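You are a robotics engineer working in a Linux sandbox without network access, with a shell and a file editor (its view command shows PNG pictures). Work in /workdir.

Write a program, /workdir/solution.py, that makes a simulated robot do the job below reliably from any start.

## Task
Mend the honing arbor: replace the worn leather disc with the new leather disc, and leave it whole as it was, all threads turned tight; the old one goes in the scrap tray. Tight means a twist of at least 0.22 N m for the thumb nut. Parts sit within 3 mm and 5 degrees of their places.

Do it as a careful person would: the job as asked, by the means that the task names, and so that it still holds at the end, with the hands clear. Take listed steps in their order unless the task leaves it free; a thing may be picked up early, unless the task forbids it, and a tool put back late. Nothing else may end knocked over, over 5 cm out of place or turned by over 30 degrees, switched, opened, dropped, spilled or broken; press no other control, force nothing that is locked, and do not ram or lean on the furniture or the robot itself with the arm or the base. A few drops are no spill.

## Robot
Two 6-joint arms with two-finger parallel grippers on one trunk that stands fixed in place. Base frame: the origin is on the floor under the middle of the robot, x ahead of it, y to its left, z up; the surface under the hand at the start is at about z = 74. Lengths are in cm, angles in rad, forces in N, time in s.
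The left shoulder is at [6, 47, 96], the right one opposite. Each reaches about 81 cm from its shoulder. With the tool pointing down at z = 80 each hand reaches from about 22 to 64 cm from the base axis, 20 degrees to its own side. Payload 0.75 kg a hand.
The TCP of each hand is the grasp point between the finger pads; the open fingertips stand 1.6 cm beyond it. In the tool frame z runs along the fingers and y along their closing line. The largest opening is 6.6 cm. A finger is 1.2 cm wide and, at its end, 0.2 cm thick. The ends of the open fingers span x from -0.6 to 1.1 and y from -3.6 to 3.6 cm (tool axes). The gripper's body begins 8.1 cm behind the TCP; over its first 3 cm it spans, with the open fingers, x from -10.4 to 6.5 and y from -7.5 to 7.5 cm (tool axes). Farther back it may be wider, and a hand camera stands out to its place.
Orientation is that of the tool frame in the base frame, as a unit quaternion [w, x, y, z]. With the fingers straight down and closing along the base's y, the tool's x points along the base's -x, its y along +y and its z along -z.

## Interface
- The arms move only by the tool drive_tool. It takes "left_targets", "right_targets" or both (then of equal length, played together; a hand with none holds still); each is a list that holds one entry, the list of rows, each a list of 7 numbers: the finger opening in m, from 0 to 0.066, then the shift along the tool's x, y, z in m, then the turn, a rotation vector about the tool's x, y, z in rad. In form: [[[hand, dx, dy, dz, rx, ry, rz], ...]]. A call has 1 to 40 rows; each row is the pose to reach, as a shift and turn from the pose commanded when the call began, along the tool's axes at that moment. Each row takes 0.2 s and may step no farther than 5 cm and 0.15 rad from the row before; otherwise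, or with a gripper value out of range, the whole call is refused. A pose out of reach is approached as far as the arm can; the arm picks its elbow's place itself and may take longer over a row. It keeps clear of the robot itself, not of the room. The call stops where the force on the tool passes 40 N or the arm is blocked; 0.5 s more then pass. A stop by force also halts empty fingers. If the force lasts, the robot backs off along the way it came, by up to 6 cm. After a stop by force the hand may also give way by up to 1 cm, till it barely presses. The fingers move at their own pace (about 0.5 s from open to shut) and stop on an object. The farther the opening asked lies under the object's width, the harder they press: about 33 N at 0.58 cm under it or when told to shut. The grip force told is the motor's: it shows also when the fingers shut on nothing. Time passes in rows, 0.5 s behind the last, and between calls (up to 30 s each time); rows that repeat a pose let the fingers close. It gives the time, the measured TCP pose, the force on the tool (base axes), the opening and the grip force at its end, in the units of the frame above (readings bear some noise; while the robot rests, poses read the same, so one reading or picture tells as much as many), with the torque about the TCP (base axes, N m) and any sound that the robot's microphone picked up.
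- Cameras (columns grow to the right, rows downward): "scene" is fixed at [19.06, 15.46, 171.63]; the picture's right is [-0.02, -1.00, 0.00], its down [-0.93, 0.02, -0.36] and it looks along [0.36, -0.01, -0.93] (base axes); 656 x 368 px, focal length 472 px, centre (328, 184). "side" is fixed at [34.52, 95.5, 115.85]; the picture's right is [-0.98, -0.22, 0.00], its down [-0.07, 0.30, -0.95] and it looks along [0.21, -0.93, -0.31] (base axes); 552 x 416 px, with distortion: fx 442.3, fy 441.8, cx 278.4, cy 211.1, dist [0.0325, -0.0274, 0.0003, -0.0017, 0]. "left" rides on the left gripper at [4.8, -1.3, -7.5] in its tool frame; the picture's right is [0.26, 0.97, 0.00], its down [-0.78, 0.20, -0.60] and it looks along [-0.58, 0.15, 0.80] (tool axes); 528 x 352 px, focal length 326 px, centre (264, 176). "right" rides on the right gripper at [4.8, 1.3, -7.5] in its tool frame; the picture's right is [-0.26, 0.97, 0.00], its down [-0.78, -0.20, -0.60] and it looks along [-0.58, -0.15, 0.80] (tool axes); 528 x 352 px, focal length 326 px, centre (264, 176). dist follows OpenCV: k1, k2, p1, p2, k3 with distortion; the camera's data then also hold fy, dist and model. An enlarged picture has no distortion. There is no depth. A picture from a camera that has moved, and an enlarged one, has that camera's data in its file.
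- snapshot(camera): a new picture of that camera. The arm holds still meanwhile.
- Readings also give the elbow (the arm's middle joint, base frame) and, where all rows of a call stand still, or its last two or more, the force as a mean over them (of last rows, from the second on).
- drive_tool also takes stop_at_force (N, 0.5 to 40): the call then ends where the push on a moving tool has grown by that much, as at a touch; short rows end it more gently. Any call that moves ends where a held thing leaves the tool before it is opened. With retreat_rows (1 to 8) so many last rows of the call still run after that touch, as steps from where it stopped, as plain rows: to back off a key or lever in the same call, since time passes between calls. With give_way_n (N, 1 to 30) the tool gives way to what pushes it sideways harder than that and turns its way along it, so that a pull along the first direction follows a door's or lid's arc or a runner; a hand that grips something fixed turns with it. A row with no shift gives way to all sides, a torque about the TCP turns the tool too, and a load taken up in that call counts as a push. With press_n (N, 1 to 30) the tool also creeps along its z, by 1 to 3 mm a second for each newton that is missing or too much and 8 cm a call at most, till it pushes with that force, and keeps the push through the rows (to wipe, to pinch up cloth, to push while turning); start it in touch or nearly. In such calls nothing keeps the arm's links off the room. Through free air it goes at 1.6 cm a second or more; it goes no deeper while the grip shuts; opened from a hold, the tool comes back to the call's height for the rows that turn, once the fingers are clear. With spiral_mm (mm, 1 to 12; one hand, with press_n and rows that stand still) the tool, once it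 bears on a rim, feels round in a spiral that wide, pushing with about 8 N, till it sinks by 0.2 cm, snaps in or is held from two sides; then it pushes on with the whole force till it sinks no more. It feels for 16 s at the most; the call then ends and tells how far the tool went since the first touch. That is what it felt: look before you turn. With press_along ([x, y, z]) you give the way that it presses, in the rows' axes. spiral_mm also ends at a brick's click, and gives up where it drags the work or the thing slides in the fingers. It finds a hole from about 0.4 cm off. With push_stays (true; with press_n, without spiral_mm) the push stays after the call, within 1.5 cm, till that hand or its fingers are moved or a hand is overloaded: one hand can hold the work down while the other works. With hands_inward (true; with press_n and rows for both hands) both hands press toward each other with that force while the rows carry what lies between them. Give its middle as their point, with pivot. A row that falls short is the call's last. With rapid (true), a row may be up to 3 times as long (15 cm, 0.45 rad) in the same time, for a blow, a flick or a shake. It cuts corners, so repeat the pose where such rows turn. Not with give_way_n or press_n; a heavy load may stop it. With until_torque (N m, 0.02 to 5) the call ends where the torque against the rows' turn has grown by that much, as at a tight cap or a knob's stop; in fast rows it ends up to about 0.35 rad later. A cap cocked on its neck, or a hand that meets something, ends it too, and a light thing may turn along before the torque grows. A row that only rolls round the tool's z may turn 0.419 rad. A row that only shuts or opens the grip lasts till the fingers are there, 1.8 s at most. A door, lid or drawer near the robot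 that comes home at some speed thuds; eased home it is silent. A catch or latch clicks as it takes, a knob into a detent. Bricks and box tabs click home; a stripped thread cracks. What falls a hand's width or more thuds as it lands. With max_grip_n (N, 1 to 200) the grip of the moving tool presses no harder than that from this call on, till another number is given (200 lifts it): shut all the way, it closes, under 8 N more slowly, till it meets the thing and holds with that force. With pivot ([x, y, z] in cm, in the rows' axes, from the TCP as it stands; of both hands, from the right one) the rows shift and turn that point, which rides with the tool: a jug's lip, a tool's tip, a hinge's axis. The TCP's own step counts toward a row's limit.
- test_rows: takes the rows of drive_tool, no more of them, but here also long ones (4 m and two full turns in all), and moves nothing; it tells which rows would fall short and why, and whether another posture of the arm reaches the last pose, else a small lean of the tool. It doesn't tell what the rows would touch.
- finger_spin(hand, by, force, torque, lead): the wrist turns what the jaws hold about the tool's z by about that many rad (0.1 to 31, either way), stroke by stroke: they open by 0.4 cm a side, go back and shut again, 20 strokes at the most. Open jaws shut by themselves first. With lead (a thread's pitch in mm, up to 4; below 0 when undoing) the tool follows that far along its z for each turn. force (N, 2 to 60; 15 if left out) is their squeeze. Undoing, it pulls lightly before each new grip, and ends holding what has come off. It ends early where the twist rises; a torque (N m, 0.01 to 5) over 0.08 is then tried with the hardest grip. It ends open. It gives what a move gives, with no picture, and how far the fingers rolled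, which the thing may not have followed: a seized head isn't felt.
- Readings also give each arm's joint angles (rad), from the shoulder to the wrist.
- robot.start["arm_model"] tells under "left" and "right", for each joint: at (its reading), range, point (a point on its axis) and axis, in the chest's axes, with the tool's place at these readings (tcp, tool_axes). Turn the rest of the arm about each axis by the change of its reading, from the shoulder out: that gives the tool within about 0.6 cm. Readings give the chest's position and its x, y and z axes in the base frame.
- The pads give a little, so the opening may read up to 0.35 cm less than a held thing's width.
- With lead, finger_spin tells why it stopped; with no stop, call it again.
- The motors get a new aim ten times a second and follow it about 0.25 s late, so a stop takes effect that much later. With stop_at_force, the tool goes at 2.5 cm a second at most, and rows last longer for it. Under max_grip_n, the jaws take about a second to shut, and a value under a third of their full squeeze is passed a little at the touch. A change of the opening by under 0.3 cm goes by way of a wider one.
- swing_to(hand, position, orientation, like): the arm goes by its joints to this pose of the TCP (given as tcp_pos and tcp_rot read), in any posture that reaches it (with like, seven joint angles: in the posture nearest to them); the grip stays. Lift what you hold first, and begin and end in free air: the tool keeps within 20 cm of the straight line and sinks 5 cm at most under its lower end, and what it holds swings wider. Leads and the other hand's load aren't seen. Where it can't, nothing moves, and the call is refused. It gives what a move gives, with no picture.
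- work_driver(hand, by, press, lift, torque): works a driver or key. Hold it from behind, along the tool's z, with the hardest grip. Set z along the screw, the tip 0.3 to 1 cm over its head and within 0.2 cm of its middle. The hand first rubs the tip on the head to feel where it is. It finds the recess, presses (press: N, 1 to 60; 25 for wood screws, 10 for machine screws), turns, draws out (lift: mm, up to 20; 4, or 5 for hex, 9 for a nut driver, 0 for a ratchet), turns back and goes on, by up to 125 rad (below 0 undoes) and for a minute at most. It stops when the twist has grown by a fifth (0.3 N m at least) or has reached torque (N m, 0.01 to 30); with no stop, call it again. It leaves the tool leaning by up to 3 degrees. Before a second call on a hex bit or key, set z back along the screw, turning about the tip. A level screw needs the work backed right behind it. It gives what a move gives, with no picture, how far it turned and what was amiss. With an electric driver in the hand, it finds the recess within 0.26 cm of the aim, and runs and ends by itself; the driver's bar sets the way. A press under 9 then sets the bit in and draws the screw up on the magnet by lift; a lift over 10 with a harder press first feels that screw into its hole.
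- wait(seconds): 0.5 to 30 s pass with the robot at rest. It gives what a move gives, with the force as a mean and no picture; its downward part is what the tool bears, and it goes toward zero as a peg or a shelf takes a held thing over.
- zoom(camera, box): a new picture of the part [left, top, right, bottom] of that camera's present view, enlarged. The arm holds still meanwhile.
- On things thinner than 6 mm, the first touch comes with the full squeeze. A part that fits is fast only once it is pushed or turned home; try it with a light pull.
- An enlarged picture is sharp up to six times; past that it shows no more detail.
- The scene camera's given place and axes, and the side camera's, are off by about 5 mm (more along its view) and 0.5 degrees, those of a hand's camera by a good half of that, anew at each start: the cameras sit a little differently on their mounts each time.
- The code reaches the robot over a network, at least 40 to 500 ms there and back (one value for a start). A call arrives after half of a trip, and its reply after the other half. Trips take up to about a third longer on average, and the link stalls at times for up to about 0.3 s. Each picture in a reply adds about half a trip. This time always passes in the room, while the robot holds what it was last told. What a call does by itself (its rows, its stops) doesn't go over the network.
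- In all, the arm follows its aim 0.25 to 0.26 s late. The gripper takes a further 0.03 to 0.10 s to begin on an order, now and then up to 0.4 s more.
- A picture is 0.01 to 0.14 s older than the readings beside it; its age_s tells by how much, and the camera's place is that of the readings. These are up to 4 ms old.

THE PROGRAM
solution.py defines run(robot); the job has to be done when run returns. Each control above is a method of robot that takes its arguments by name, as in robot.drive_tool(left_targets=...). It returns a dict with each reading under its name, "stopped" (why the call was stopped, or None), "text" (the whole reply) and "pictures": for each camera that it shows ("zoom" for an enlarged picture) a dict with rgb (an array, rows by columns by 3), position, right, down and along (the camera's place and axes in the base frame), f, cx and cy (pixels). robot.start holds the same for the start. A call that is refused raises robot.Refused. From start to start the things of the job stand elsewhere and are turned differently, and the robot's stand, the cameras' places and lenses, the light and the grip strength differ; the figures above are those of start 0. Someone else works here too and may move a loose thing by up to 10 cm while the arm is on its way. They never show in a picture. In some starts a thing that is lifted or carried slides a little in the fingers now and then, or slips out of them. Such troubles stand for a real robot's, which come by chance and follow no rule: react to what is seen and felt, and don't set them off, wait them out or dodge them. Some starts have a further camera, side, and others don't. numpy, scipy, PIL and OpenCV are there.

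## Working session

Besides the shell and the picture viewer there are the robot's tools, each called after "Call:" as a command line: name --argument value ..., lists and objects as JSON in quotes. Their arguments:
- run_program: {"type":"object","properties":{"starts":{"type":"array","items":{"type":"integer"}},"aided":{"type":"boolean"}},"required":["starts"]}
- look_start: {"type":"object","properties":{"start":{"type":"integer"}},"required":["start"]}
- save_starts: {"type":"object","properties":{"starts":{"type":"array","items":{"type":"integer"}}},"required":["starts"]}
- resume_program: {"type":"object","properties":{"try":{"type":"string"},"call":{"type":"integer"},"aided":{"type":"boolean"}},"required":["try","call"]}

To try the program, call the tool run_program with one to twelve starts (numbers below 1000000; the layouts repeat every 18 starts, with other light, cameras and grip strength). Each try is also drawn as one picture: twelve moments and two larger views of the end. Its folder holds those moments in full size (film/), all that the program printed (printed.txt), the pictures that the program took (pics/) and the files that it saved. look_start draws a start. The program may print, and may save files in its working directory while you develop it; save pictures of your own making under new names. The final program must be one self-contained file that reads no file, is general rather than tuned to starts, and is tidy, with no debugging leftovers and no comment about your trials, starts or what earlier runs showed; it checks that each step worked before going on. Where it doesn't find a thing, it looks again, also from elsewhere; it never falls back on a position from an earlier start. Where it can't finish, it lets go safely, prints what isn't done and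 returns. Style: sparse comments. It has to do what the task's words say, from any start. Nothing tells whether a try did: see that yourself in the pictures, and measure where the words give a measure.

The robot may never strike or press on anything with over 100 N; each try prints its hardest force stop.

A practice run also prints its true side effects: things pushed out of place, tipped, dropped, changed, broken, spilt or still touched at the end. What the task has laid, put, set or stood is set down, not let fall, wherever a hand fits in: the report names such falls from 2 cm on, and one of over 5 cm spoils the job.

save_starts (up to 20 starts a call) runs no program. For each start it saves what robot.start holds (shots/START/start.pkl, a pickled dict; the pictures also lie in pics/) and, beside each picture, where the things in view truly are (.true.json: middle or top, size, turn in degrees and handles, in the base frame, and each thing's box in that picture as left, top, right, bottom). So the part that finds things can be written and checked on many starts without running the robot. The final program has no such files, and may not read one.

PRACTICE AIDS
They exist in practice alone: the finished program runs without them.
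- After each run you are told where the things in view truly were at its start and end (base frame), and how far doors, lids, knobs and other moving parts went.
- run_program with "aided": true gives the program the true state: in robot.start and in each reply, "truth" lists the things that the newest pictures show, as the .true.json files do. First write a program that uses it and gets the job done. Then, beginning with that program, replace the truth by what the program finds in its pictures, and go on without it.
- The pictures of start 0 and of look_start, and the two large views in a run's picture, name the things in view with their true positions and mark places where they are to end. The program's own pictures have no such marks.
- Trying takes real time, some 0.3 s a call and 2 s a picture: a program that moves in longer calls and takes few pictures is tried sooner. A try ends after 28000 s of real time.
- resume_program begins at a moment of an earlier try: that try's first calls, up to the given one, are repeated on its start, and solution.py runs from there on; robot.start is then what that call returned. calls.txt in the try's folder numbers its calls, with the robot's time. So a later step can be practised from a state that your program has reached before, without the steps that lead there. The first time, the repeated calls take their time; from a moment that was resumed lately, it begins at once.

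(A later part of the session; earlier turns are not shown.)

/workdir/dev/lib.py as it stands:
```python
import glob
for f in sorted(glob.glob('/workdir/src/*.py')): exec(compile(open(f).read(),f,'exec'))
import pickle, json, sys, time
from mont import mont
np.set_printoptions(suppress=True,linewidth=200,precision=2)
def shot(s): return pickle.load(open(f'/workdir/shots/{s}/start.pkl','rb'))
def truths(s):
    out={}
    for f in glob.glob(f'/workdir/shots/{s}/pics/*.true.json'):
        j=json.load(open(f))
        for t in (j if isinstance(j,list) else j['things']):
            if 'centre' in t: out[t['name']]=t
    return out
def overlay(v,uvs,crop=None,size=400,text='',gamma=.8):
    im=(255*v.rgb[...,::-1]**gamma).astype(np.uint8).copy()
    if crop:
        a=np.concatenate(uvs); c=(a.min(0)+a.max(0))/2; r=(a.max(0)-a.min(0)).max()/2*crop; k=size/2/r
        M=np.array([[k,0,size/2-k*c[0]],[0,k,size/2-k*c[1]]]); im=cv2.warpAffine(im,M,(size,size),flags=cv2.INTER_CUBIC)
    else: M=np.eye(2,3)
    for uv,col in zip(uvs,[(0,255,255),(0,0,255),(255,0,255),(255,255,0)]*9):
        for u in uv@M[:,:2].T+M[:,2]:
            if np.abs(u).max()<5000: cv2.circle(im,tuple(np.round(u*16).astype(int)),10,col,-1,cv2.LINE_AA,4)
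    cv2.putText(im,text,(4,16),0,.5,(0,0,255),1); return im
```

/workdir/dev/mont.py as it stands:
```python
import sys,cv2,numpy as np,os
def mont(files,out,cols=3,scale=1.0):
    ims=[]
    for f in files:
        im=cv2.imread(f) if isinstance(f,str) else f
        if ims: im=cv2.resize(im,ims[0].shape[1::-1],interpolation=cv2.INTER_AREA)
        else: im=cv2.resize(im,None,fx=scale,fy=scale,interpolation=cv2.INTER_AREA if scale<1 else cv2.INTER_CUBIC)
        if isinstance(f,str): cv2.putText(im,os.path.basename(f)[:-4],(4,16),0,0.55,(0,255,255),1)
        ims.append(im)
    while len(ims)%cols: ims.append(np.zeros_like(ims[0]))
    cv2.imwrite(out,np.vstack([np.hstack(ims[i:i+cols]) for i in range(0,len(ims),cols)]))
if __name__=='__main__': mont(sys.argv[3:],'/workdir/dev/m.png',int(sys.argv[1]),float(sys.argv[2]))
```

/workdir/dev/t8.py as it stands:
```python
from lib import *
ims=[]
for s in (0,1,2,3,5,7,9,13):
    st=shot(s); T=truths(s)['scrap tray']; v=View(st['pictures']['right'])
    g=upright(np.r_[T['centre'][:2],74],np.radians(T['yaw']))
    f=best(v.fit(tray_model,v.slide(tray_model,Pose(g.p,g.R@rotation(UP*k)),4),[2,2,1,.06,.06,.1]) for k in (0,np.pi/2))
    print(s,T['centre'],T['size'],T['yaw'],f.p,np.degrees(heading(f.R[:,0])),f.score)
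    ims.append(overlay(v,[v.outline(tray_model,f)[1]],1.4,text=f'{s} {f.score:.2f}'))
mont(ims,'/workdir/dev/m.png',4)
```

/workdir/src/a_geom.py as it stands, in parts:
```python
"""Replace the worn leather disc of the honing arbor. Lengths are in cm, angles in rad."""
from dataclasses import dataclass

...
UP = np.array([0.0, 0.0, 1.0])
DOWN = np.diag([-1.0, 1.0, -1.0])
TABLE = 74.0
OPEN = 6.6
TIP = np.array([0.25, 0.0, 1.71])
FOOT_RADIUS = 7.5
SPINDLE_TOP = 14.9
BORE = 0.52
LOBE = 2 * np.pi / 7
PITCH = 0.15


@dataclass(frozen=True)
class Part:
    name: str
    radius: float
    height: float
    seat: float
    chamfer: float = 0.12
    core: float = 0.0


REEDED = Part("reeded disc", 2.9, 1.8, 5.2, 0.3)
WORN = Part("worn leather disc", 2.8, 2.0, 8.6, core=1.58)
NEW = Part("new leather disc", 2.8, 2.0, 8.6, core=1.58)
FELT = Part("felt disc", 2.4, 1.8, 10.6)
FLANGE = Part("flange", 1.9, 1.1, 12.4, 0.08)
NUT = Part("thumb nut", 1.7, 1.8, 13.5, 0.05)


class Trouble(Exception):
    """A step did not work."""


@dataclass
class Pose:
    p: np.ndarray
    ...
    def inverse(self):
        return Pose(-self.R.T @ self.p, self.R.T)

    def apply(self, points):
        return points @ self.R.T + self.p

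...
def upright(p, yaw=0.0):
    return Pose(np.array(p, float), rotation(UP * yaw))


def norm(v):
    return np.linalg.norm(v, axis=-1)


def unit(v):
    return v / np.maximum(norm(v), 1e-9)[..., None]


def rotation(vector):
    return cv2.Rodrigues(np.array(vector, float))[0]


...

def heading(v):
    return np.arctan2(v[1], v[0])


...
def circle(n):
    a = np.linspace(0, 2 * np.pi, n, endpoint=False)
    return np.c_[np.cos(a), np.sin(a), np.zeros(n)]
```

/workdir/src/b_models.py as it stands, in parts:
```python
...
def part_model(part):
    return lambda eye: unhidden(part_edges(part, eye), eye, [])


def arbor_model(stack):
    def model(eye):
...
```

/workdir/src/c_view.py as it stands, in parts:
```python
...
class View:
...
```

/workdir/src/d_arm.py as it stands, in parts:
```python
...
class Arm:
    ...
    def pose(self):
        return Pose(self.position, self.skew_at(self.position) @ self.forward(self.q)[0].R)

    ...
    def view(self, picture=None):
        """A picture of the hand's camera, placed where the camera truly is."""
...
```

View /workdir/dev/m.png

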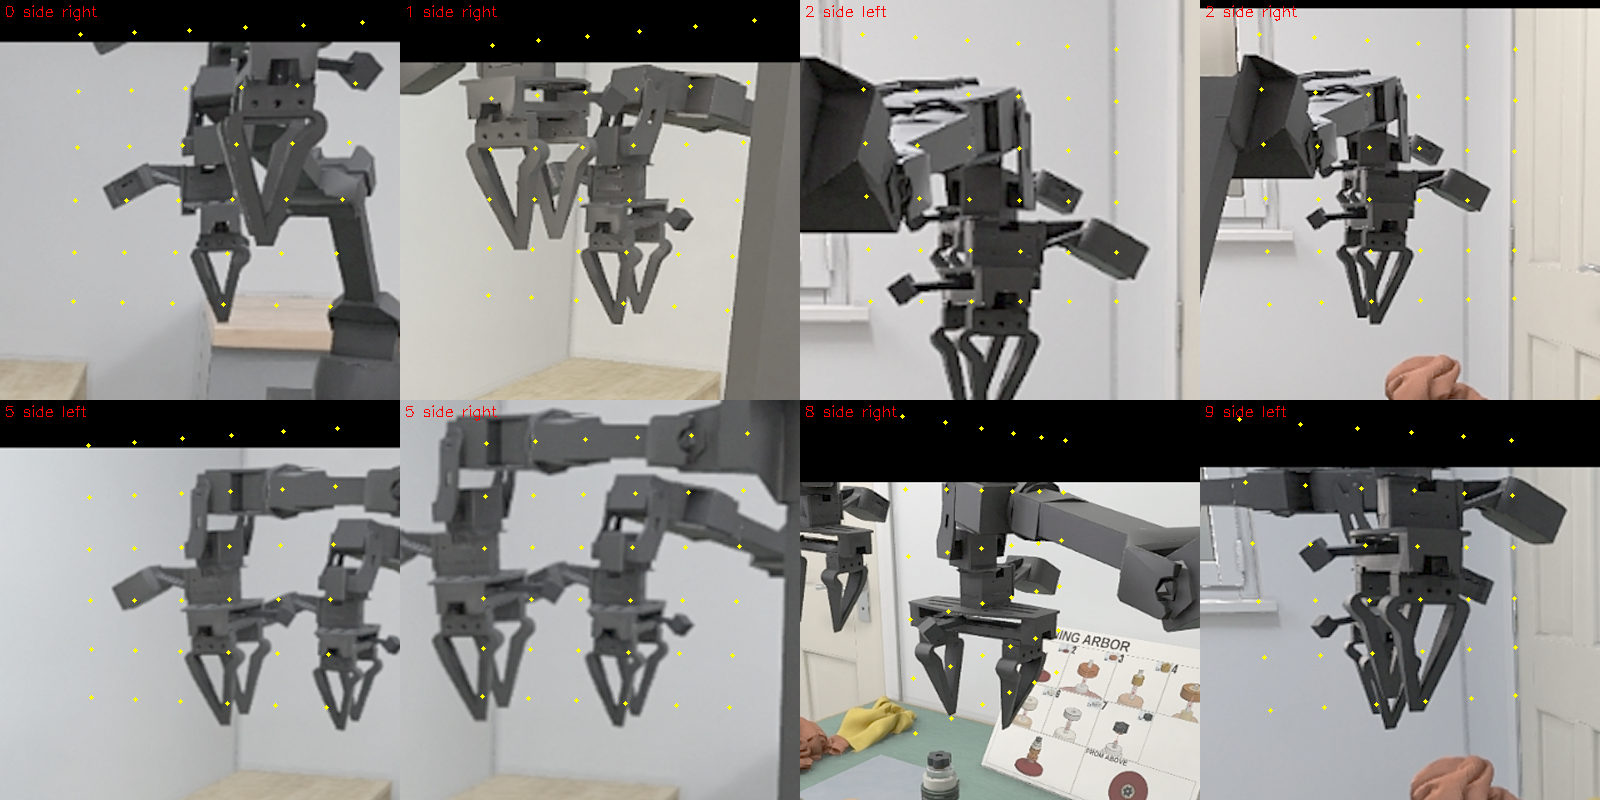

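```bash
cd /workdir/dev && sed -i 's/(0,1,2,3,5,7,9,13)/(0,1,2,3,5,7,8,13)/' t8.py && python3 t8.py | tail -2; cd ..; python3 - <<'E'
import sys; sys.path.insert(0,'dev')
from lib import *
for s in range(18):
    st=shot(s); p=st['pictures']['scene']; print(s,np.array(p['position']),np.array(p['along']),round(p['f']),np.array(st['left_tcp_pos']),np.array(st['right_tcp_pos']),list(st['pictures']))
E
```

```text
8 [50.9, -12.1, 75.7] [16.0, 13.0, 3.5] -87.0 [ 50.46 -11.88  73.48] -83.98204860571042 0.9
13 [49.0, -14.0, 75.7] [16.0, 13.0, 3.5] -90.0 [ 50.64 -15.52  74.59] -91.51281236421305 1.0
0 [ 19.06  15.46 171.63] [ 0.36 -0.01 -0.93] 472 [ 29.44  33.56 114.03] [ 28.99   0.26 104.4 ] ['scene', 'right', 'left', 'side']
1 [ 36.1  -44.35 161.43] [ 0.1   0.56 -0.82] 445 [ 29.4   19.83 112.81] [ 28.57  -4.83 104.44] ['scene', 'right', 'left', 'side']
2 [ 38.68  74.56 152.82] [ 0.11 -0.72 -0.69] 506 [ 36.1   40.26 110.97] [ 28.92  -2.12 104.41] ['scene', 'right', 'left', 'side']
3 [ 16.89   6.5  173.49] [ 0.32  0.05 -0.95] 493 [ 40.05  24.74 104.54] [ 28.26  -6.45 104.43] ['scene', 'right', 'left', 'side']
4 [ 15.09  -2.19 210.76] [ 0.29  0.06 -0.96] 506 [ 29.62  19.51 113.44] [ 28.61  -4.75 104.48] ['scene', 'right', 'left', 'side']
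5 [ 24.63 -49.46 149.82] [ 0.22  0.7  -0.68] 426 [ 35.16  22.63 107.61] [ 28.86  -2.55 104.44] ['scene', 'right', 'left', 'side']
6 [ 18.77  86.64 143.41] [ 0.31 -0.72 -0.63] 408 [ 29.99  29.17 111.36] [ 29.03   0.82 104.38] ['scene', 'right', 'left', 'side']
7 [ 29.4  -66.3  143.19] [ 0.19  0.79 -0.58] 442 [ 36.54  20.37 104.58] [ 28.65  -4.69 104.41] ['scene', 'right', 'left', 'side']
8 [ 14.54  94.61 169.79] [ 0.26 -0.69 -0.67] 506 [ 28.96  20.44 111.16] [ 28.71  -3.87 104.4 ] ['scene', 'right', 'left', 'side']
9 [ 25.03  74.44 143.51] [ 0.29 -0.72 -0.63] 397 [ 31.63  15.97 104.53] [ 27.3   -9.8  109.63] ['scene', 'right', 'left', 'side']
10 [ 15.37 115.74 155.87] [ 0.31 -0.81 -0.49] 506 [ 38.28  22.75 104.56] [ 33.36 -11.89 104.48] ['scene', 'right', 'left', 'side']
11 [ 10.78 126.19 210.19] [ 0.23 -0.62 -0.75] 506 [ 33.83  24.67 104.62] [ 28.77  -3.39 104.38] ['scene', 'right', 'left', 'side']
12 [ 15.19  68.86 150.21] [ 0.32 -0.64 -0.7 ] 413 [ 31.22  16.64 110.51] [ 33.78 -10.58 104.39] ['scene', 'right', 'left', 'side']
13 [ 23.54  77.43 146.42] [ 0.27 -0.7  -0.66] 388 [ 32.12  14.94 104.59] [ 27.39  -9.63 110.21] ['scene', 'right', 'left', 'side']
14 [ 28.09 -16.05 173.15] [ 0.21  0.26 -0.94] 469 [ 31.93  15.38 104.52] [ 33.14 -12.44 104.5 ] ['scene', 'right', 'left', 'side']
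15 [ 19.81 -50.26 144.22] [ 0.4   0.69 -0.61] 478 [ 33.35  25.29 107.09] [ 28.43  -5.61 104.47] ['scene', 'right', 'left', 'side']
16 [ 42.49  39.15 174.88] [ 0.02 -0.32 -0.95] 426 [ 32.29  14.54 104.57] [ 33.38 -11.82 104.55] ['scene', 'right', 'left', 'side']
17 [ 32.11 -59.76 145.95] [ 0.18  0.75 -0.64] 431 [ 32.29  14.45 104.56] [ 27.95  -7.84 109.27] ['scene', 'right', 'left', 'side']
```

View /workdir/dev/m.png

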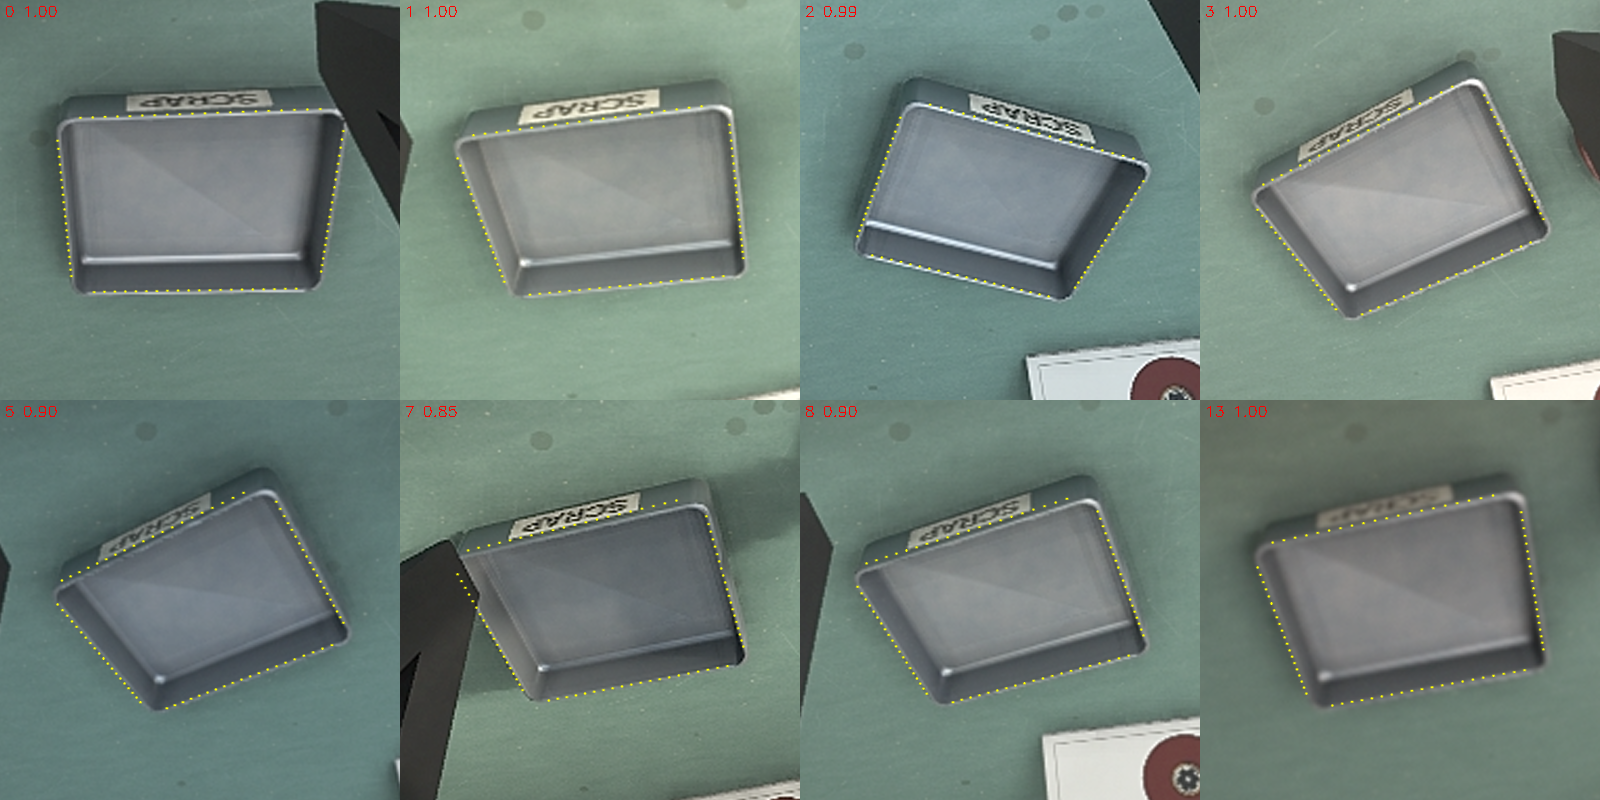

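```bash
cd /workdir/dev && cat > t9.py <<'E'
from lib import *
ims=[]
for s in range(18):
    st=shot(s)
    for cam in ('left','scene','right'):
        v=View(st['pictures'][cam]); lg=np.log(cv2.GaussianBlur(v.rgb,(0,0),1.2)+.02)
        c=np.dstack([lg[...,1],lg[...,0]-lg[...,1],lg[...,2]-lg[...,1]])
        g=(c[...,1]+c[...,2]<-.2)&(c[...,1]<-.08)&(c[...,0]>-1.6)
        t=np.median(c[g],axis=0); d=c-t
        if cam=='left' or s<3: print(s,cam,t,np.percentile(d[g],[2,98],axis=0).T.ravel())
        m=(np.abs(d[...,0]+.1)<.55)&(norm(d[...,1:])<.14)
        im=(v.rgb[...,::-1]*255).astype(np.uint8).copy(); im[m]=im[m]*[.5,.5,.5]+[0,127,0]
        if (cam=='left' and s in(0,5,7,9)) or (cam=='scene' and s in (1,5,9,13)) or (cam=='right' and s in (1,2,5,13)): ims.append(im)
mont(ims,'/workdir/dev/m.png',4,.75)
E
python3 t9.py
```

```text
0 left [-0.59 -0.2  -0.06] [-0.31  0.16 -0.02  0.03 -0.02  0.01]
0 scene [-0.7  -0.19 -0.09] [-0.33  0.18 -0.02  0.04 -0.02  0.02]
0 right [-0.87 -0.23 -0.08] [-0.28  0.16 -0.02  0.03 -0.01  0.02]
1 left [-0.44 -0.16 -0.13] [-0.46  0.2  -0.07  0.06 -0.03  0.02]
1 scene [-0.58 -0.18 -0.13] [-0.77  0.32 -0.06  0.09 -0.03  0.02]
1 right [-0.53 -0.2  -0.16] [-0.36  0.14 -0.03  0.09 -0.03  0.02]
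2 left [-0.72 -0.23 -0.06] [-0.35  0.15 -0.03  0.06 -0.03  0.01]
2 scene [-0.71 -0.28 -0.02] [-0.27  0.13 -0.02  0.07 -0.02  0.02]
2 right [-0.68 -0.29 -0.04] [-0.48  0.14 -0.02  0.05 -0.01  0.02]
3 left [-0.77 -0.21 -0.11] [-0.62  0.15 -0.03  0.07 -0.02  0.02]
4 left [-0.73 -0.21 -0.08] [-0.42  0.17 -0.03  0.09 -0.1   0.02]
5 left [-0.74 -0.27 -0.03] [-0.53  0.09 -0.02  0.05 -0.02  0.01]
6 left [-0.73 -0.23 -0.1 ] [-0.51  0.13 -0.02  0.06 -0.01  0.02]
7 left [-0.62 -0.2  -0.14] [-0.67  0.24 -0.08  0.07 -0.03  0.04]
8 left [-0.68 -0.22 -0.13] [-0.56  0.13 -0.03  0.07 -0.02  0.02]
9 left [-0.84 -0.12 -0.13] [-0.29  0.36 -0.09  0.03 -0.01  0.06]
10 left [-0.51 -0.19 -0.12] [-0.61  0.06 -0.03  0.06 -0.02  0.02]
11 left [-0.79 -0.23 -0.1 ] [-0.57  0.16 -0.02  0.06 -0.02  0.01]
12 left [-0.84 -0.2  -0.09] [-0.47  0.1  -0.02  0.04 -0.02  0.01]
13 left [-0.57 -0.15 -0.1 ] [-0.52  0.12 -0.05  0.04 -0.02  0.02]
14 left [-0.71 -0.12 -0.13] [-0.29  0.13 -0.09  0.02 -0.03  0.07]
15 left [-0.72 -0.16 -0.13] [-0.38  0.23 -0.02  0.07 -0.07  0.02]
16 left [-0.75 -0.23 -0.07] [-0.55  0.15 -0.05  0.07 -0.01  0.02]
17 left [-0.67 -0.2  -0.1 ] [-0.36  0.09 -0.02  0.04 -0.02  0.02]
```

View /workdir/dev/m.png

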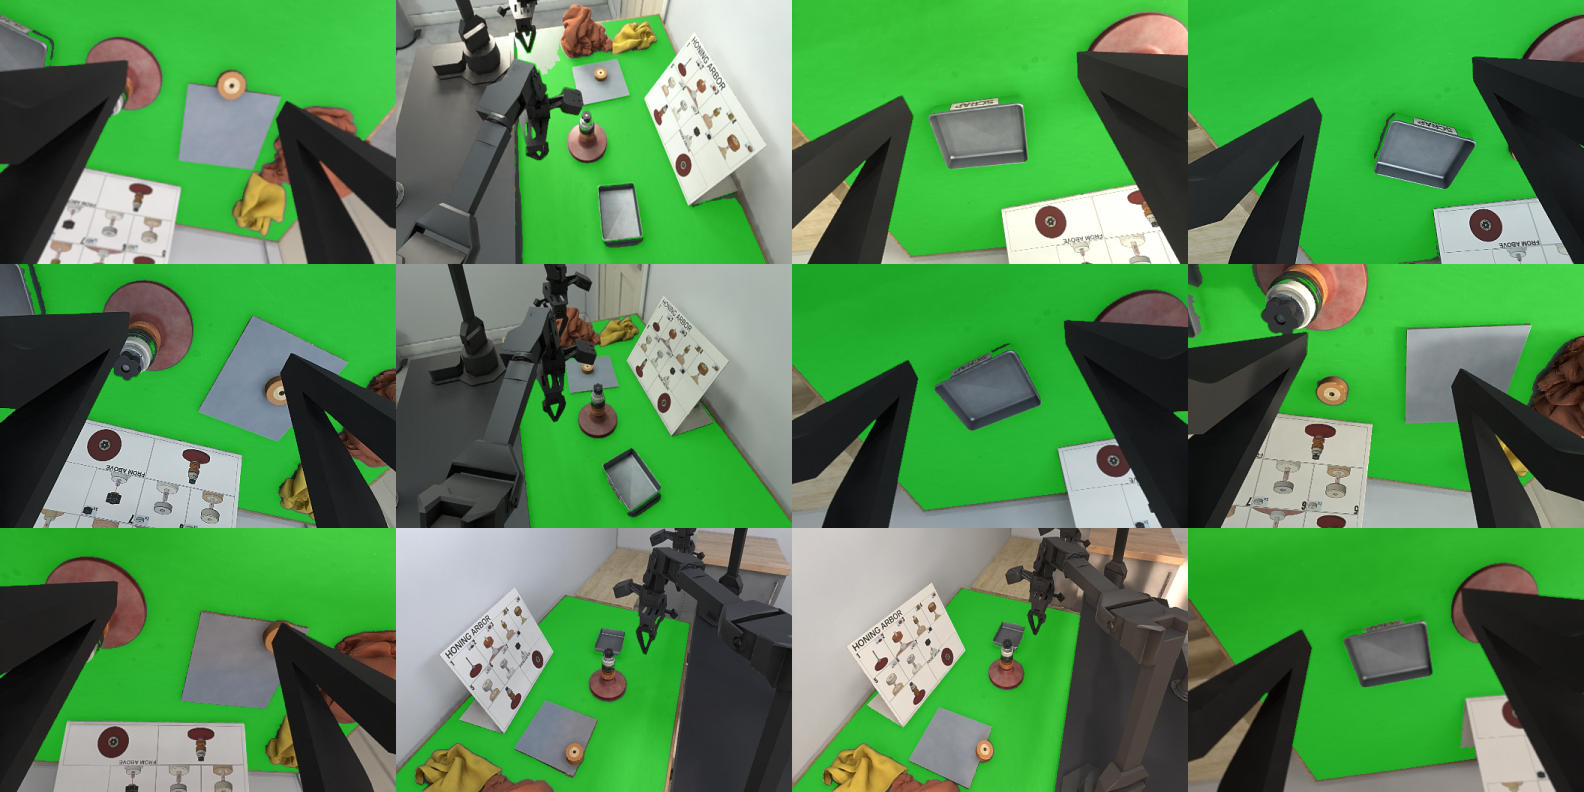

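```bash
cd /workdir && python3 - <<'E'
import re
a=open('src/a_geom.py').read()
i=a.index('@dataclass(frozen=True)'); j=a.index('class Trouble')
a=a[:i]+'''@dataclass(frozen=True)
class Thing:
    """tone bounds its brightness, redness and blueness, as logarithms relative to the table's."""
    name: str
    radius: float
    height: float
    tone: tuple = ()
    seat: float = 0.0
    chamfer: float = 0.12
    core: float = 0.0
    grip: float = 2.3


ARBOR = Thing("arbor", 7.5, 15.3, ((-1.5, 0.4), (0.4, 1.5), (-0.1, 0.4)))
TRAY = Thing("scrap tray", 10.3, 3.5, ((-1.2, 0.6), (0.03, 0.35), (0.06, 0.4)))
REEDED = Thing("reeded disc", 2.9, 1.8, seat=5.2, chamfer=0.3)
WORN = Thing("worn leather disc", 2.8, 2.0, ((-2.0, -0.15), (-0.3, 0.25), (-0.3, 0.2)), 8.6, core=1.58)
NEW = Thing("new leather disc", 2.8, 2.0, ((-0.9, 0.7), (0.33, 1.0), (-0.8, -0.1)), 8.6, core=1.58)
FELT = Thing("felt disc", 2.4, 1.8, ((0.0, 1.2), (0.08, 0.4), (-0.1, 0.2)), 10.6, grip=2.25)
FLANGE = Thing("flange", 1.9, 1.1, ((-2.0, 1.0), (0.03, 0.4), (0.0, 0.4)), 12.4, 0.08, grip=2.0)
NUT = Thing("thumb nut", 1.7, 1.8, ((-2.5, -0.3), (0.03, 0.4), (0.0, 0.4)), 13.5, 0.05, grip=2.3)


'''+a[j:]
a=a.replace('FOOT_RADIUS = 7.5\n','').replace('PITCH = 0.15\n','TURNS = 6\nTHREAD = 0.9\nTIGHT = 0.22\n')
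a=a.replace('''def heading(v):''','''def flat(v):
    return v * np.array([1.0, 1.0, 0.0])


def heading(v):''')
open('src/a_geom.py','w').write(a)
b=open('src/b_models.py').read().replace('FOOT_RADIUS','ARBOR.radius')
b=b.rstrip()+'''


def face(thing):
    """Points of a thing's upper side that show its colour."""
    radius, z = {ARBOR: (6.0, 1.8), TRAY: (3.5, 2.0), NUT: (1.1, NUT.height)}.get(thing, (0.8 * thing.radius, thing.height))
    return circle(16) * radius + UP * z


'''
open('src/b_models.py','w').write(b)
E
cat > src/c_view.py <<'E'
# ---- Pictures

class View:
    MARGIN = 70

    def __init__(self, picture):
        u, _, v = np.linalg.svd(np.column_stack([picture[k] for k in ("right", "down", "along")]))
        self.camera = Pose(np.array(picture["position"], float), u @ v)
        self.tool = None
        self.f, self.centre = picture["f"], np.array([picture["cx"], picture["cy"]]) - 0.5
        self.rgb = np.asarray(picture["rgb"], np.float32) / 255
        lab = cv2.cvtColor(self.rgb, cv2.COLOR_RGB2Lab) * np.float32([1, 1.5, 1.5])
        self.lab = cv2.GaussianBlur(lab, (0, 0), 0.8)
        self.size = np.array(lab.shape[1::-1])
        self.clear = np.zeros(lab.shape[:2], np.uint8)
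        self.clear[3:-3, 3:-3] = 1

    def pixels(self, points):
        local = (points - self.camera.p) @ self.camera.R
        return local[..., :2] / np.maximum(local[..., 2:], 0.1) * self.f + self.centre

    def cells(self, uv):
        uv = np.clip(np.round(uv), 0, self.size - 1).astype(int)
        return uv[..., 1], uv[..., 0]

    def shows(self, uv):
        return self.clear[self.cells(uv)] > 0

    def cover(self, points):
        """Leave out the part of the picture behind the hull of these points."""
        hull = cv2.convexHull(np.round(self.pixels(points)).astype(np.int32))
        cv2.fillConvexPoly(self.clear, hull, 0)
        cv2.polylines(self.clear, [hull], True, 0, 7)

    @cached_property
    def tones(self):
        red, green, blue = np.log(cv2.GaussianBlur(self.rgb, (0, 0), 1.2) + 0.02).transpose(2, 0, 1)
        tones = np.dstack([green, red - green, blue - green]) - TABLE_TONE
        for _ in range(2):
            sample = tones[::4, ::4][is_table(tones[::4, ::4])]
            tones -= np.median(sample, axis=0) if len(sample) > 50 else 0
        return tones

    def bare(self, points):
        """Whether the empty table is seen at or behind these points."""
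        uv = self.pixels(points)
        return self.shows(uv) & is_table(self.tones[self.cells(uv)])

    def tone_fits(self, thing, pose):
        uv = self.pixels(pose.apply(face(thing)))
        tones = self.tones[self.cells(uv[self.shows(uv)])]
        low, high = np.array(thing.tone).T
        return len(tones) >= 4 and np.all((tones > low) & (tones < high), axis=1).mean() >= 0.5

    @cached_property
    def edges(self):
        """Edge strength from 0 to 1, for eight directions of the edge's normal."""
        gx, gy = (cv2.Sobel(self.lab, cv2.CV_32F, i, 1 - i, scale=1 / 8) for i in (1, 0))
        xx, xy, yy = (np.einsum("ijk,ijk->ij", a, b) for a, b in ((gx, gx), (gx, gy), (gy, gy)))
        maps = []
        for c, s, _ in circle(16)[:8].tolist():
            across = np.abs(c * c * xx + 2 * c * s * xy + s * s * yy)
            strength = np.clip((np.sqrt(across) - 1.5 * np.sqrt(np.abs(xx + yy - across))) / 3, 0, 1)
            strength = cv2.GaussianBlur(cv2.dilate(strength, np.ones((3, 3))), (0, 0), 1.5)
            maps.append(np.pad(np.where(self.clear, strength, np.float32(0.2)), self.MARGIN, constant_values=0.2))
        return maps

    def outline(self, model, pose):
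        points, tangents = model(pose.inverse().apply(self.camera.p))
        uv = self.pixels(pose.apply(points))
        along = unit(self.pixels(pose.apply(points + 0.01 * tangents)) - uv)
        return points, uv, along[:, ::-1] * [1, -1]

    def slide(self, model, pose, reach):
        """Shift the pose across the line of sight, by up to reach, to where its outline fits best."""
        points, uv, normals = self.outline(model, pose)
        depth = np.median((pose.apply(points) - self.camera.p) @ self.camera.axis)
        r = int(np.clip(reach * self.f / max(depth, 1), 2, self.MARGIN))
        total = np.zeros((2 * r + 1, 2 * r + 1), np.float32)
        inside = np.all((uv >= 0) & (uv < self.size), axis=1)
        bins = np.round(np.arctan2(normals[inside, 1], normals[inside, 0]) * 8 / np.pi).astype(int) % 8
        for k, row, col in zip(bins, *np.add(self.cells(uv[inside]), self.MARGIN)):
            total += self.edges[k][row - r:row + r + 1, col - r:col + r + 1]
        shift = np.array(np.unravel_index(total.argmax(), total.shape))[::-1] - r
        return Pose(pose.p + self.camera.R[:, :2] @ shift * depth / self.f, pose.R, total.max() / len(uv))

    def nearest_edges(self, uv, normals, reach):
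        steps = np.arange(-reach - 1, reach + 1.1, 0.5)
        at = (uv[:, None] + steps[:, None] * normals[:, None]).astype(np.float32)
        profile = cv2.remap(self.lab, at[..., 0], at[..., 1], cv2.INTER_CUBIC, borderMode=cv2.BORDER_REPLICATE)
        slope = norm(profile[:, 2:] - profile[:, :-2])
        a, b, c, steps = slope[:, :-2], slope[:, 1:-1], slope[:, 2:], steps[2:-2]
        merit = np.where((b >= a) & (b > c), np.sqrt(b) * np.exp(-(steps / reach) ** 2), 0)
        peak = np.arange(len(uv)), merit.argmax(axis=1)
        a, b, c, found = a[peak], b[peak], c[peak], merit[peak] > 0
        offset = np.where(found, steps[peak[1]] + 0.25 * (a - c) / np.minimum(a - 2 * b + c, -1e-6), 0)
        return uv + offset[:, None] * normals, found * np.clip((b - 0.7) / 2, 0, 1)

    def fit(self, model, guess, spread, reaches=(14, 10, 6, 4, 3, 2)):
        """Pull the outline onto the picture's edges. spread: how far the guess may be off, in shift and turn."""
        spread, x = np.array(spread, float), np.zeros(6)

        def posed(x):
            return Pose(guess.p + x[:3], rotation(x[3:]) @ guess.R)

        def misfit(x):
            return np.sum((self.pixels(posed(x).apply(points)) - goals) * normals, axis=1)

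        for reach in reaches:
            outline = self.outline(model, posed(x))
            points, uv, normals = (a[self.shows(outline[1])] for a in outline)
            if len(points) < 0.3 * len(outline[0]):
                return Pose(guess.p, guess.R)
            goals, contrast = self.nearest_edges(uv, normals, reach)
            for _ in range(3):
                error = misfit(x)
                jacobian = np.column_stack([(misfit(x + 1e-4 * e) - error) / 1e-4 for e in np.eye(6)])
                weighted = jacobian.T * contrast / (1 + (error / (0.3 * reach)) ** 2) ** 2 / (0.5 * reach) ** 2
                x -= np.linalg.solve(weighted @ jacobian + np.diag(spread ** -2), weighted @ error + x / spread ** 2)
        result = posed(x)
        matched = np.sum(np.minimum(3 * contrast, 1) * (np.abs(misfit(x)) < 1.2))
        result.score = matched / max(len(points), 0.65 * len(outline[0]))
        return result

    def locate(self, thing, model, guess, shift, tilt):
        """The thing's pose near a guess, or None."""
        period = LOBE if thing in (NUT, ARBOR) else 0
        starts = [Pose(guess.p, guess.R @ rotation(UP * turn)) for turn in np.unique(np.arange(3) * period / 3)]
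        if tilt > 0.2:
            starts += [Pose(start.p, rotation(way * tilt) @ start.R) for start in starts for way in circle(4)]
        spread = [shift] * 3 + [tilt, tilt, 0.2]
        fits = [self.fit(model, self.slide(model, start, 1.5 * shift), spread) for start in starts]
        return best(fit for fit in fits if fit.score > 0.5 and self.tone_fits(thing, fit))

    def search(self, thing, model):
        """The thing's pose anywhere on the table, or None."""
        spots = table_grid(5.0)
        guesses = []
        for spot in spots[self.shows(self.pixels(spots))]:
            if self.bare(spot + face(thing)).all() and thing.radius > 5:
                continue
            for yaw in np.arange(0, np.pi, 0.13) if thing is TRAY else [0]:
                guess = self.slide(model, upright(spot, yaw), 3.5)
                if self.tone_fits(thing, guess):
                    guesses.append(guess)
        fits = []
        for guess in sorted(guesses, key=lambda pose: -pose.score)[:8]:
            ray = guess.p - self.camera.p
            guess = Pose(self.camera.p + ray * (TABLE - self.camera.p[2]) / ray[2], guess.R)
            tilt = 0.06 if thing.radius > 5 else 0.2
            fits.append(self.fit(model, self.slide(model, guess, 1), [2, 2, 1, tilt, tilt, 0.2], (8, 6, 4, 3, 2)))
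        return best(fit for fit in fits if fit.score > 0.65 and abs(fit.p[2] - TABLE) < 4 and self.tone_fits(thing, fit))


def is_table(tones):
    return (np.abs(tones[..., 0] + 0.1) < 0.6) & (norm(tones[..., 1:]) < 0.14)


def table_grid(step):
    return np.array([[x, y, TABLE] for x in np.arange(20, 80, step) for y in np.arange(-70, 70, step)])


def best(poses):
    return max(poses, key=lambda pose: pose.score, default=None)


E
sed -i 's/^from dataclasses import dataclass/from dataclasses import dataclass\nfrom functools import cached_property/; s/^TABLE = 74.0/TABLE = 74.0\nTABLE_TONE = np.float32([-0.7, -0.21, -0.09])/' src/a_geom.py
cat > dev/t10.py <<'E'
from lib import *
class R: pass
for s in range(18):
    st=shot(s); T=truths(s); r=R(); r.start=st; out=[]; t0=time.time()
    for cam in ('left','right','scene'):
        v=Arm(r,cam).view(st['pictures'][cam]) if cam!='scene' else View(st['pictures'][cam])
        for th,m,n in ((ARBOR,arbor_model([WORN,FELT,FLANGE,NUT]),'arbor foot'),(NEW,part_model(NEW),'leather disc'),(TRAY,tray_model,'scrap tray')):
            f=v.search(th,m)
            out.append('    -    ' if f is None else f"{norm((f.p-T[n]['centre'])[:2]) if n in T else -1:4.1f}/{f.score:.2f}")
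        out.append('|')
    print('%2d'%s,*out,round(time.time()-t0))
E
cd dev && python3 t10.py
```

```text
 0     -      2.1/1.00     -     |     -         -      3.2/1.00 |  0.4/0.95 22.1/0.70  0.6/0.86 | 6
 1  3.4/0.92  4.4/1.00 45.6/0.87 |     -         -      1.1/1.00 |  0.1/0.92  0.9/1.00  0.2/1.00 | 5
 2  1.2/0.92 44.9/0.70     -     |     -         -      1.1/0.99 |  1.0/0.92  1.5/1.00  0.5/0.84 | 6
 3  0.9/0.84  1.8/0.99 43.1/0.66 |     -         -      0.7/1.00 |  0.5/0.96     -      0.6/0.86 | 6
 4  1.6/0.85  2.3/0.97     -     |     -         -      0.6/1.00 |  1.0/0.99  1.0/0.81  0.9/0.91 | 7
 5  1.7/0.96  3.2/0.74 48.8/0.73 |     -         -      1.7/0.89 |  0.7/0.96  1.1/0.88  0.5/1.00 | 5
 6  1.3/0.94  2.5/0.82 51.8/0.81 |     -         -      0.9/1.00 |  1.0/0.94  1.0/0.99  0.8/0.96 | 7
 7  2.0/0.92  2.8/1.00 40.5/0.82 |     -         -      3.6/0.92 |  0.5/0.95  0.6/1.00  1.3/1.00 | 6
 8  3.3/0.92  2.3/1.00 27.9/0.83 |     -         -      0.5/0.90 |  0.9/0.98  1.7/0.99  0.6/1.00 | 7
 9     -     15.6/0.65 -1.0/0.80 |     -         -     -1.0/1.00 |  0.5/0.94  0.1/1.00 -1.0/0.98 | 5
10     -      1.1/0.99 33.0/0.81 |     -         -      1.8/0.98 |  2.2/0.94  1.4/1.00  0.4/0.91 | 5
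11  0.8/0.96  1.8/1.00 44.8/0.70 |     -         -      1.1/1.00 |  1.2/0.97  1.1/0.99  5.2/0.89 | 5
12  1.3/0.79  2.7/0.95     -     |     -         -      2.8/0.95 |  0.5/0.93  0.6/0.99  0.3/0.92 | 5
13  2.2/0.73  2.1/0.98 28.4/0.69 |     -         -      2.1/1.00 |  1.3/0.96  1.2/0.98  1.1/0.98 | 5
14  2.2/0.96     -     30.7/0.98 |     -         -      2.6/1.00 |  1.1/0.92  1.3/0.85  1.1/0.80 | 5
15     -      0.7/0.99     -     |     -         -      1.9/0.90 |  1.1/0.95  1.9/0.99  1.1/1.00 | 4
16  1.3/0.83  1.0/0.98 46.4/0.70 |     -         -      0.3/1.00 |  0.9/0.97  0.8/1.00  0.7/0.98 | 4
17  0.6/0.95  0.6/1.00 42.6/0.88 |     -         -      3.8/0.95 |  0.6/0.96  1.8/1.00  0.5/1.00 | 4
```

```bash
cd /workdir && python3 - <<'E'
c=open('src/c_view.py').read()
c=c.replace('''def fit(self, model, guess, spread, reaches=(14, 10, 6, 4, 3, 2)):''','''def fit(self, model, guess, spread, reaches=(14, 10, 6, 4, 3, 2), in_sight=0.5):''')
c=c.replace('0.65 * len(outline[0]))','in_sight * len(outline[0]))')
c=c.replace('''            fits.append(self.fit(model, self.slide(model, guess, 1), [2, 2, 1, tilt, tilt, 0.2], (8, 6, 4, 3, 2)))
        return best(fit for fit in fits if fit.score > 0.65 and abs(fit.p[2] - TABLE) < 4 and self.tone_fits(thing, fit))''','''            fits.append(self.fit(model, self.slide(model, guess, 1), [2, 2, 1, tilt, tilt, 0.2], (8, 6, 4, 3, 2), 1))
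        return best(fit for fit in fits if fit.score > 0.72 and abs(fit.p[2] - TABLE) < 3.5 and self.tone_fits(thing, fit))''')
open('src/c_view.py','w').write(c)
E
cd dev && python3 t10.py
```

```text
 0     -      2.1/1.00     -     |     -         -      3.2/0.99 |  0.4/0.95     -      0.6/0.86 | 7
 1  3.4/0.92     -     45.6/0.87 |     -         -      1.1/1.00 |  0.1/0.92  0.9/1.00  0.2/1.00 | 6
 2     -         -         -     |     -         -      1.1/0.99 |  1.0/0.92  1.5/1.00  0.5/0.84 | 6
 3     -      1.8/0.99     -     |     -         -      0.7/1.00 |  0.5/0.96     -      0.6/0.86 | 6
 4  1.6/0.77  2.3/0.97     -     |     -         -      0.6/1.00 |  1.0/0.99  1.0/0.81  0.9/0.91 | 7
 5     -         -         -     |     -         -      1.7/0.89 |  0.7/0.96  1.1/0.88  0.5/1.00 | 5
 6  1.3/0.86     -     51.8/0.81 |     -         -      0.9/1.00 |  1.0/0.94  1.0/0.99  0.8/0.96 | 7
 7     -      2.8/1.00 40.5/0.82 |     -         -     24.7/0.86 |  0.5/0.95  0.6/1.00  1.3/1.00 | 6
 8     -      2.3/1.00 36.9/0.78 |     -         -      0.5/0.90 |  0.9/0.98  1.7/0.99  0.6/1.00 | 7
 9     -         -     -1.0/0.80 |     -         -     -1.0/1.00 |  0.5/0.94  0.1/1.00 -1.0/0.98 | 6
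10     -      1.1/0.99     -     |     -         -      1.8/0.98 |  2.2/0.94  1.4/1.00  0.4/0.91 | 6
11  0.8/0.94  1.8/1.00     -     |     -         -      1.1/1.00 |  1.2/0.97  1.1/0.99  5.2/0.89 | 7
12     -         -         -     |     -         -      2.8/0.95 |  0.5/0.93  0.6/0.99  0.3/0.92 | 7
13     -      2.1/0.98     -     |     -         -      2.1/1.00 |  1.3/0.96  1.2/0.98  1.1/0.98 | 6
14  2.2/0.94     -     39.9/0.84 |     -         -      2.6/1.00 |  1.1/0.92  1.3/0.85  1.1/0.80 | 6
15     -      0.7/0.99     -     |     -         -      1.9/0.90 |  1.1/0.95  1.9/0.99  1.1/1.00 | 5
16     -      1.0/0.98     -     |     -         -      0.3/1.00 |  0.9/0.97  0.8/1.00  0.7/0.98 | 5
17  0.6/0.86  0.6/1.00 42.6/0.88 |     -         -      3.8/0.95 |  0.6/0.96  1.8/1.00  0.5/1.00 | 5
```

```bash
cd /workdir && python3 - <<'E'
c=open('src/c_view.py').read()
c=c.replace('''    @cached_property
    def edges(self):''','''    def lies_free(self, thing, pose):
        """Tells a thing from a drawing or a larger patch of its colour, by what is round it."""
        uv = self.pixels(pose.apply(circle(24) * (thing.radius + 1.5)))
        tones = self.tones[self.cells(uv[self.shows(uv)])]
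        if len(tones) < 8:
            return False
        return is_table(tones).mean() > 0.4 or (thing is not TRAY and np.median(tones[:, 0]) < 0.25)

    @cached_property
    def edges(self):''')
c=c.replace('''                if self.tone_fits(thing, guess):''','''                if self.tone_fits(thing, guess) and self.lies_free(thing, guess):''')
open('src/c_view.py','w').write(c)
E
cd dev && python3 t10.py
```

```text
 0     -      2.1/1.00     -     |     -         -      3.2/0.99 |  0.4/0.95     -      0.6/0.86 | 5
 1  3.4/0.92     -     45.6/0.87 |     -         -      1.1/1.00 |  0.1/0.92  0.9/1.00  0.2/1.00 | 4
 2     -         -         -     |     -         -      1.1/0.99 |  1.0/0.92  1.5/1.00  0.5/0.84 | 5
 3     -      1.8/0.99     -     |     -         -      0.7/1.00 |  0.5/0.96     -      0.6/0.86 | 5
 4  1.6/0.77  2.3/0.97     -     |     -         -      0.6/1.00 |  1.0/0.99  1.0/0.81  0.9/0.91 | 6
 5     -         -         -     |     -         -      1.7/0.89 |  0.7/0.96  1.1/0.88  0.5/1.00 | 5
 6  1.3/0.86     -         -     |     -         -      0.9/1.00 |  1.0/0.94  1.0/0.99  0.8/0.96 | 6
 7     -      2.8/1.00 40.5/0.82 |     -         -     24.8/0.82 |  0.5/0.95  0.6/1.00  1.3/1.00 | 5
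 8     -      2.3/1.00 36.9/0.78 |     -         -      0.5/0.90 |  0.9/0.98  1.7/0.99  0.6/1.00 | 5
 9     -         -     -1.0/0.75 |     -         -     -1.0/1.00 |  0.5/0.94  0.1/1.00 -1.0/0.98 | 5
10     -      1.1/0.99     -     |     -         -      1.8/0.98 |  2.2/0.94  1.4/1.00  0.4/0.91 | 5
11  0.8/0.94  1.8/1.00     -     |     -         -      1.1/1.00 |  1.2/0.97  1.1/0.99  5.2/0.89 | 5
12     -         -         -     |     -         -      2.8/0.95 |  0.5/0.93  0.6/0.99  0.2/0.93 | 5
13     -      2.1/0.98 28.3/0.74 |     -         -      2.1/1.00 |  1.3/0.96  1.2/0.98  1.1/0.98 | 5
14  2.2/0.94     -     48.3/0.77 |     -         -      2.6/1.00 |  1.1/0.92  1.3/0.85  1.1/0.80 | 5
15     -      0.7/0.99     -     |     -         -      1.9/0.90 |  1.1/0.95  1.9/0.99  1.1/1.00 | 4
16     -      1.0/0.98     -     |     -         -      0.3/1.00 |  0.9/0.97  0.8/1.00  0.7/0.98 | 4
17  0.6/0.86  0.6/1.00 49.5/0.86 |     -         -      3.8/0.95 |  0.6/0.96  1.8/1.00  0.5/1.00 | 4
```

```bash
cd /workdir/dev && cat > t11.py <<'E'
from lib import *
class R: pass
ims=[]
for s,cam in ((1,'left'),(7,'left'),(7,'right'),(8,'left'),(17,'left'),(11,'scene')):
    st=shot(s); r=R(); r.start=st
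    v=Arm(r,cam).view(st['pictures'][cam]) if cam!='scene' else View(st['pictures'][cam])
    f=v.search(TRAY,tray_model); print(f.p,f.axis,np.median(v.tones[v.cells(v.pixels(f.apply(face(TRAY))))],axis=0))
    ims.append(overlay(v,[v.outline(tray_model,f)[1]]*2))
mont(ims,'/workdir/dev/m.png',3,.9)
E
python3 t11.py
```

```text
[77.02 23.4  74.06] [ 0.02 -0.05  1.  ] [0.46 0.15 0.11]
[71.71 20.03 73.01] [ 0.09 -0.04  1.  ] [0.4  0.21 0.06]
[72.04 -4.25 74.02] [ 0.02 -0.04  1.  ] [0.44 0.22 0.08]
[72.75 17.67 72.5 ] [ 0.06 -0.04  1.  ] [0.53 0.22 0.06]
[81.12 28.42 74.18] [-0.03 -0.06  1.  ] [0.55 0.21 0.06]
[44.73  0.25 74.02] [0.01 0.03 1.  ] [-0.37  0.18  0.1 ]
```

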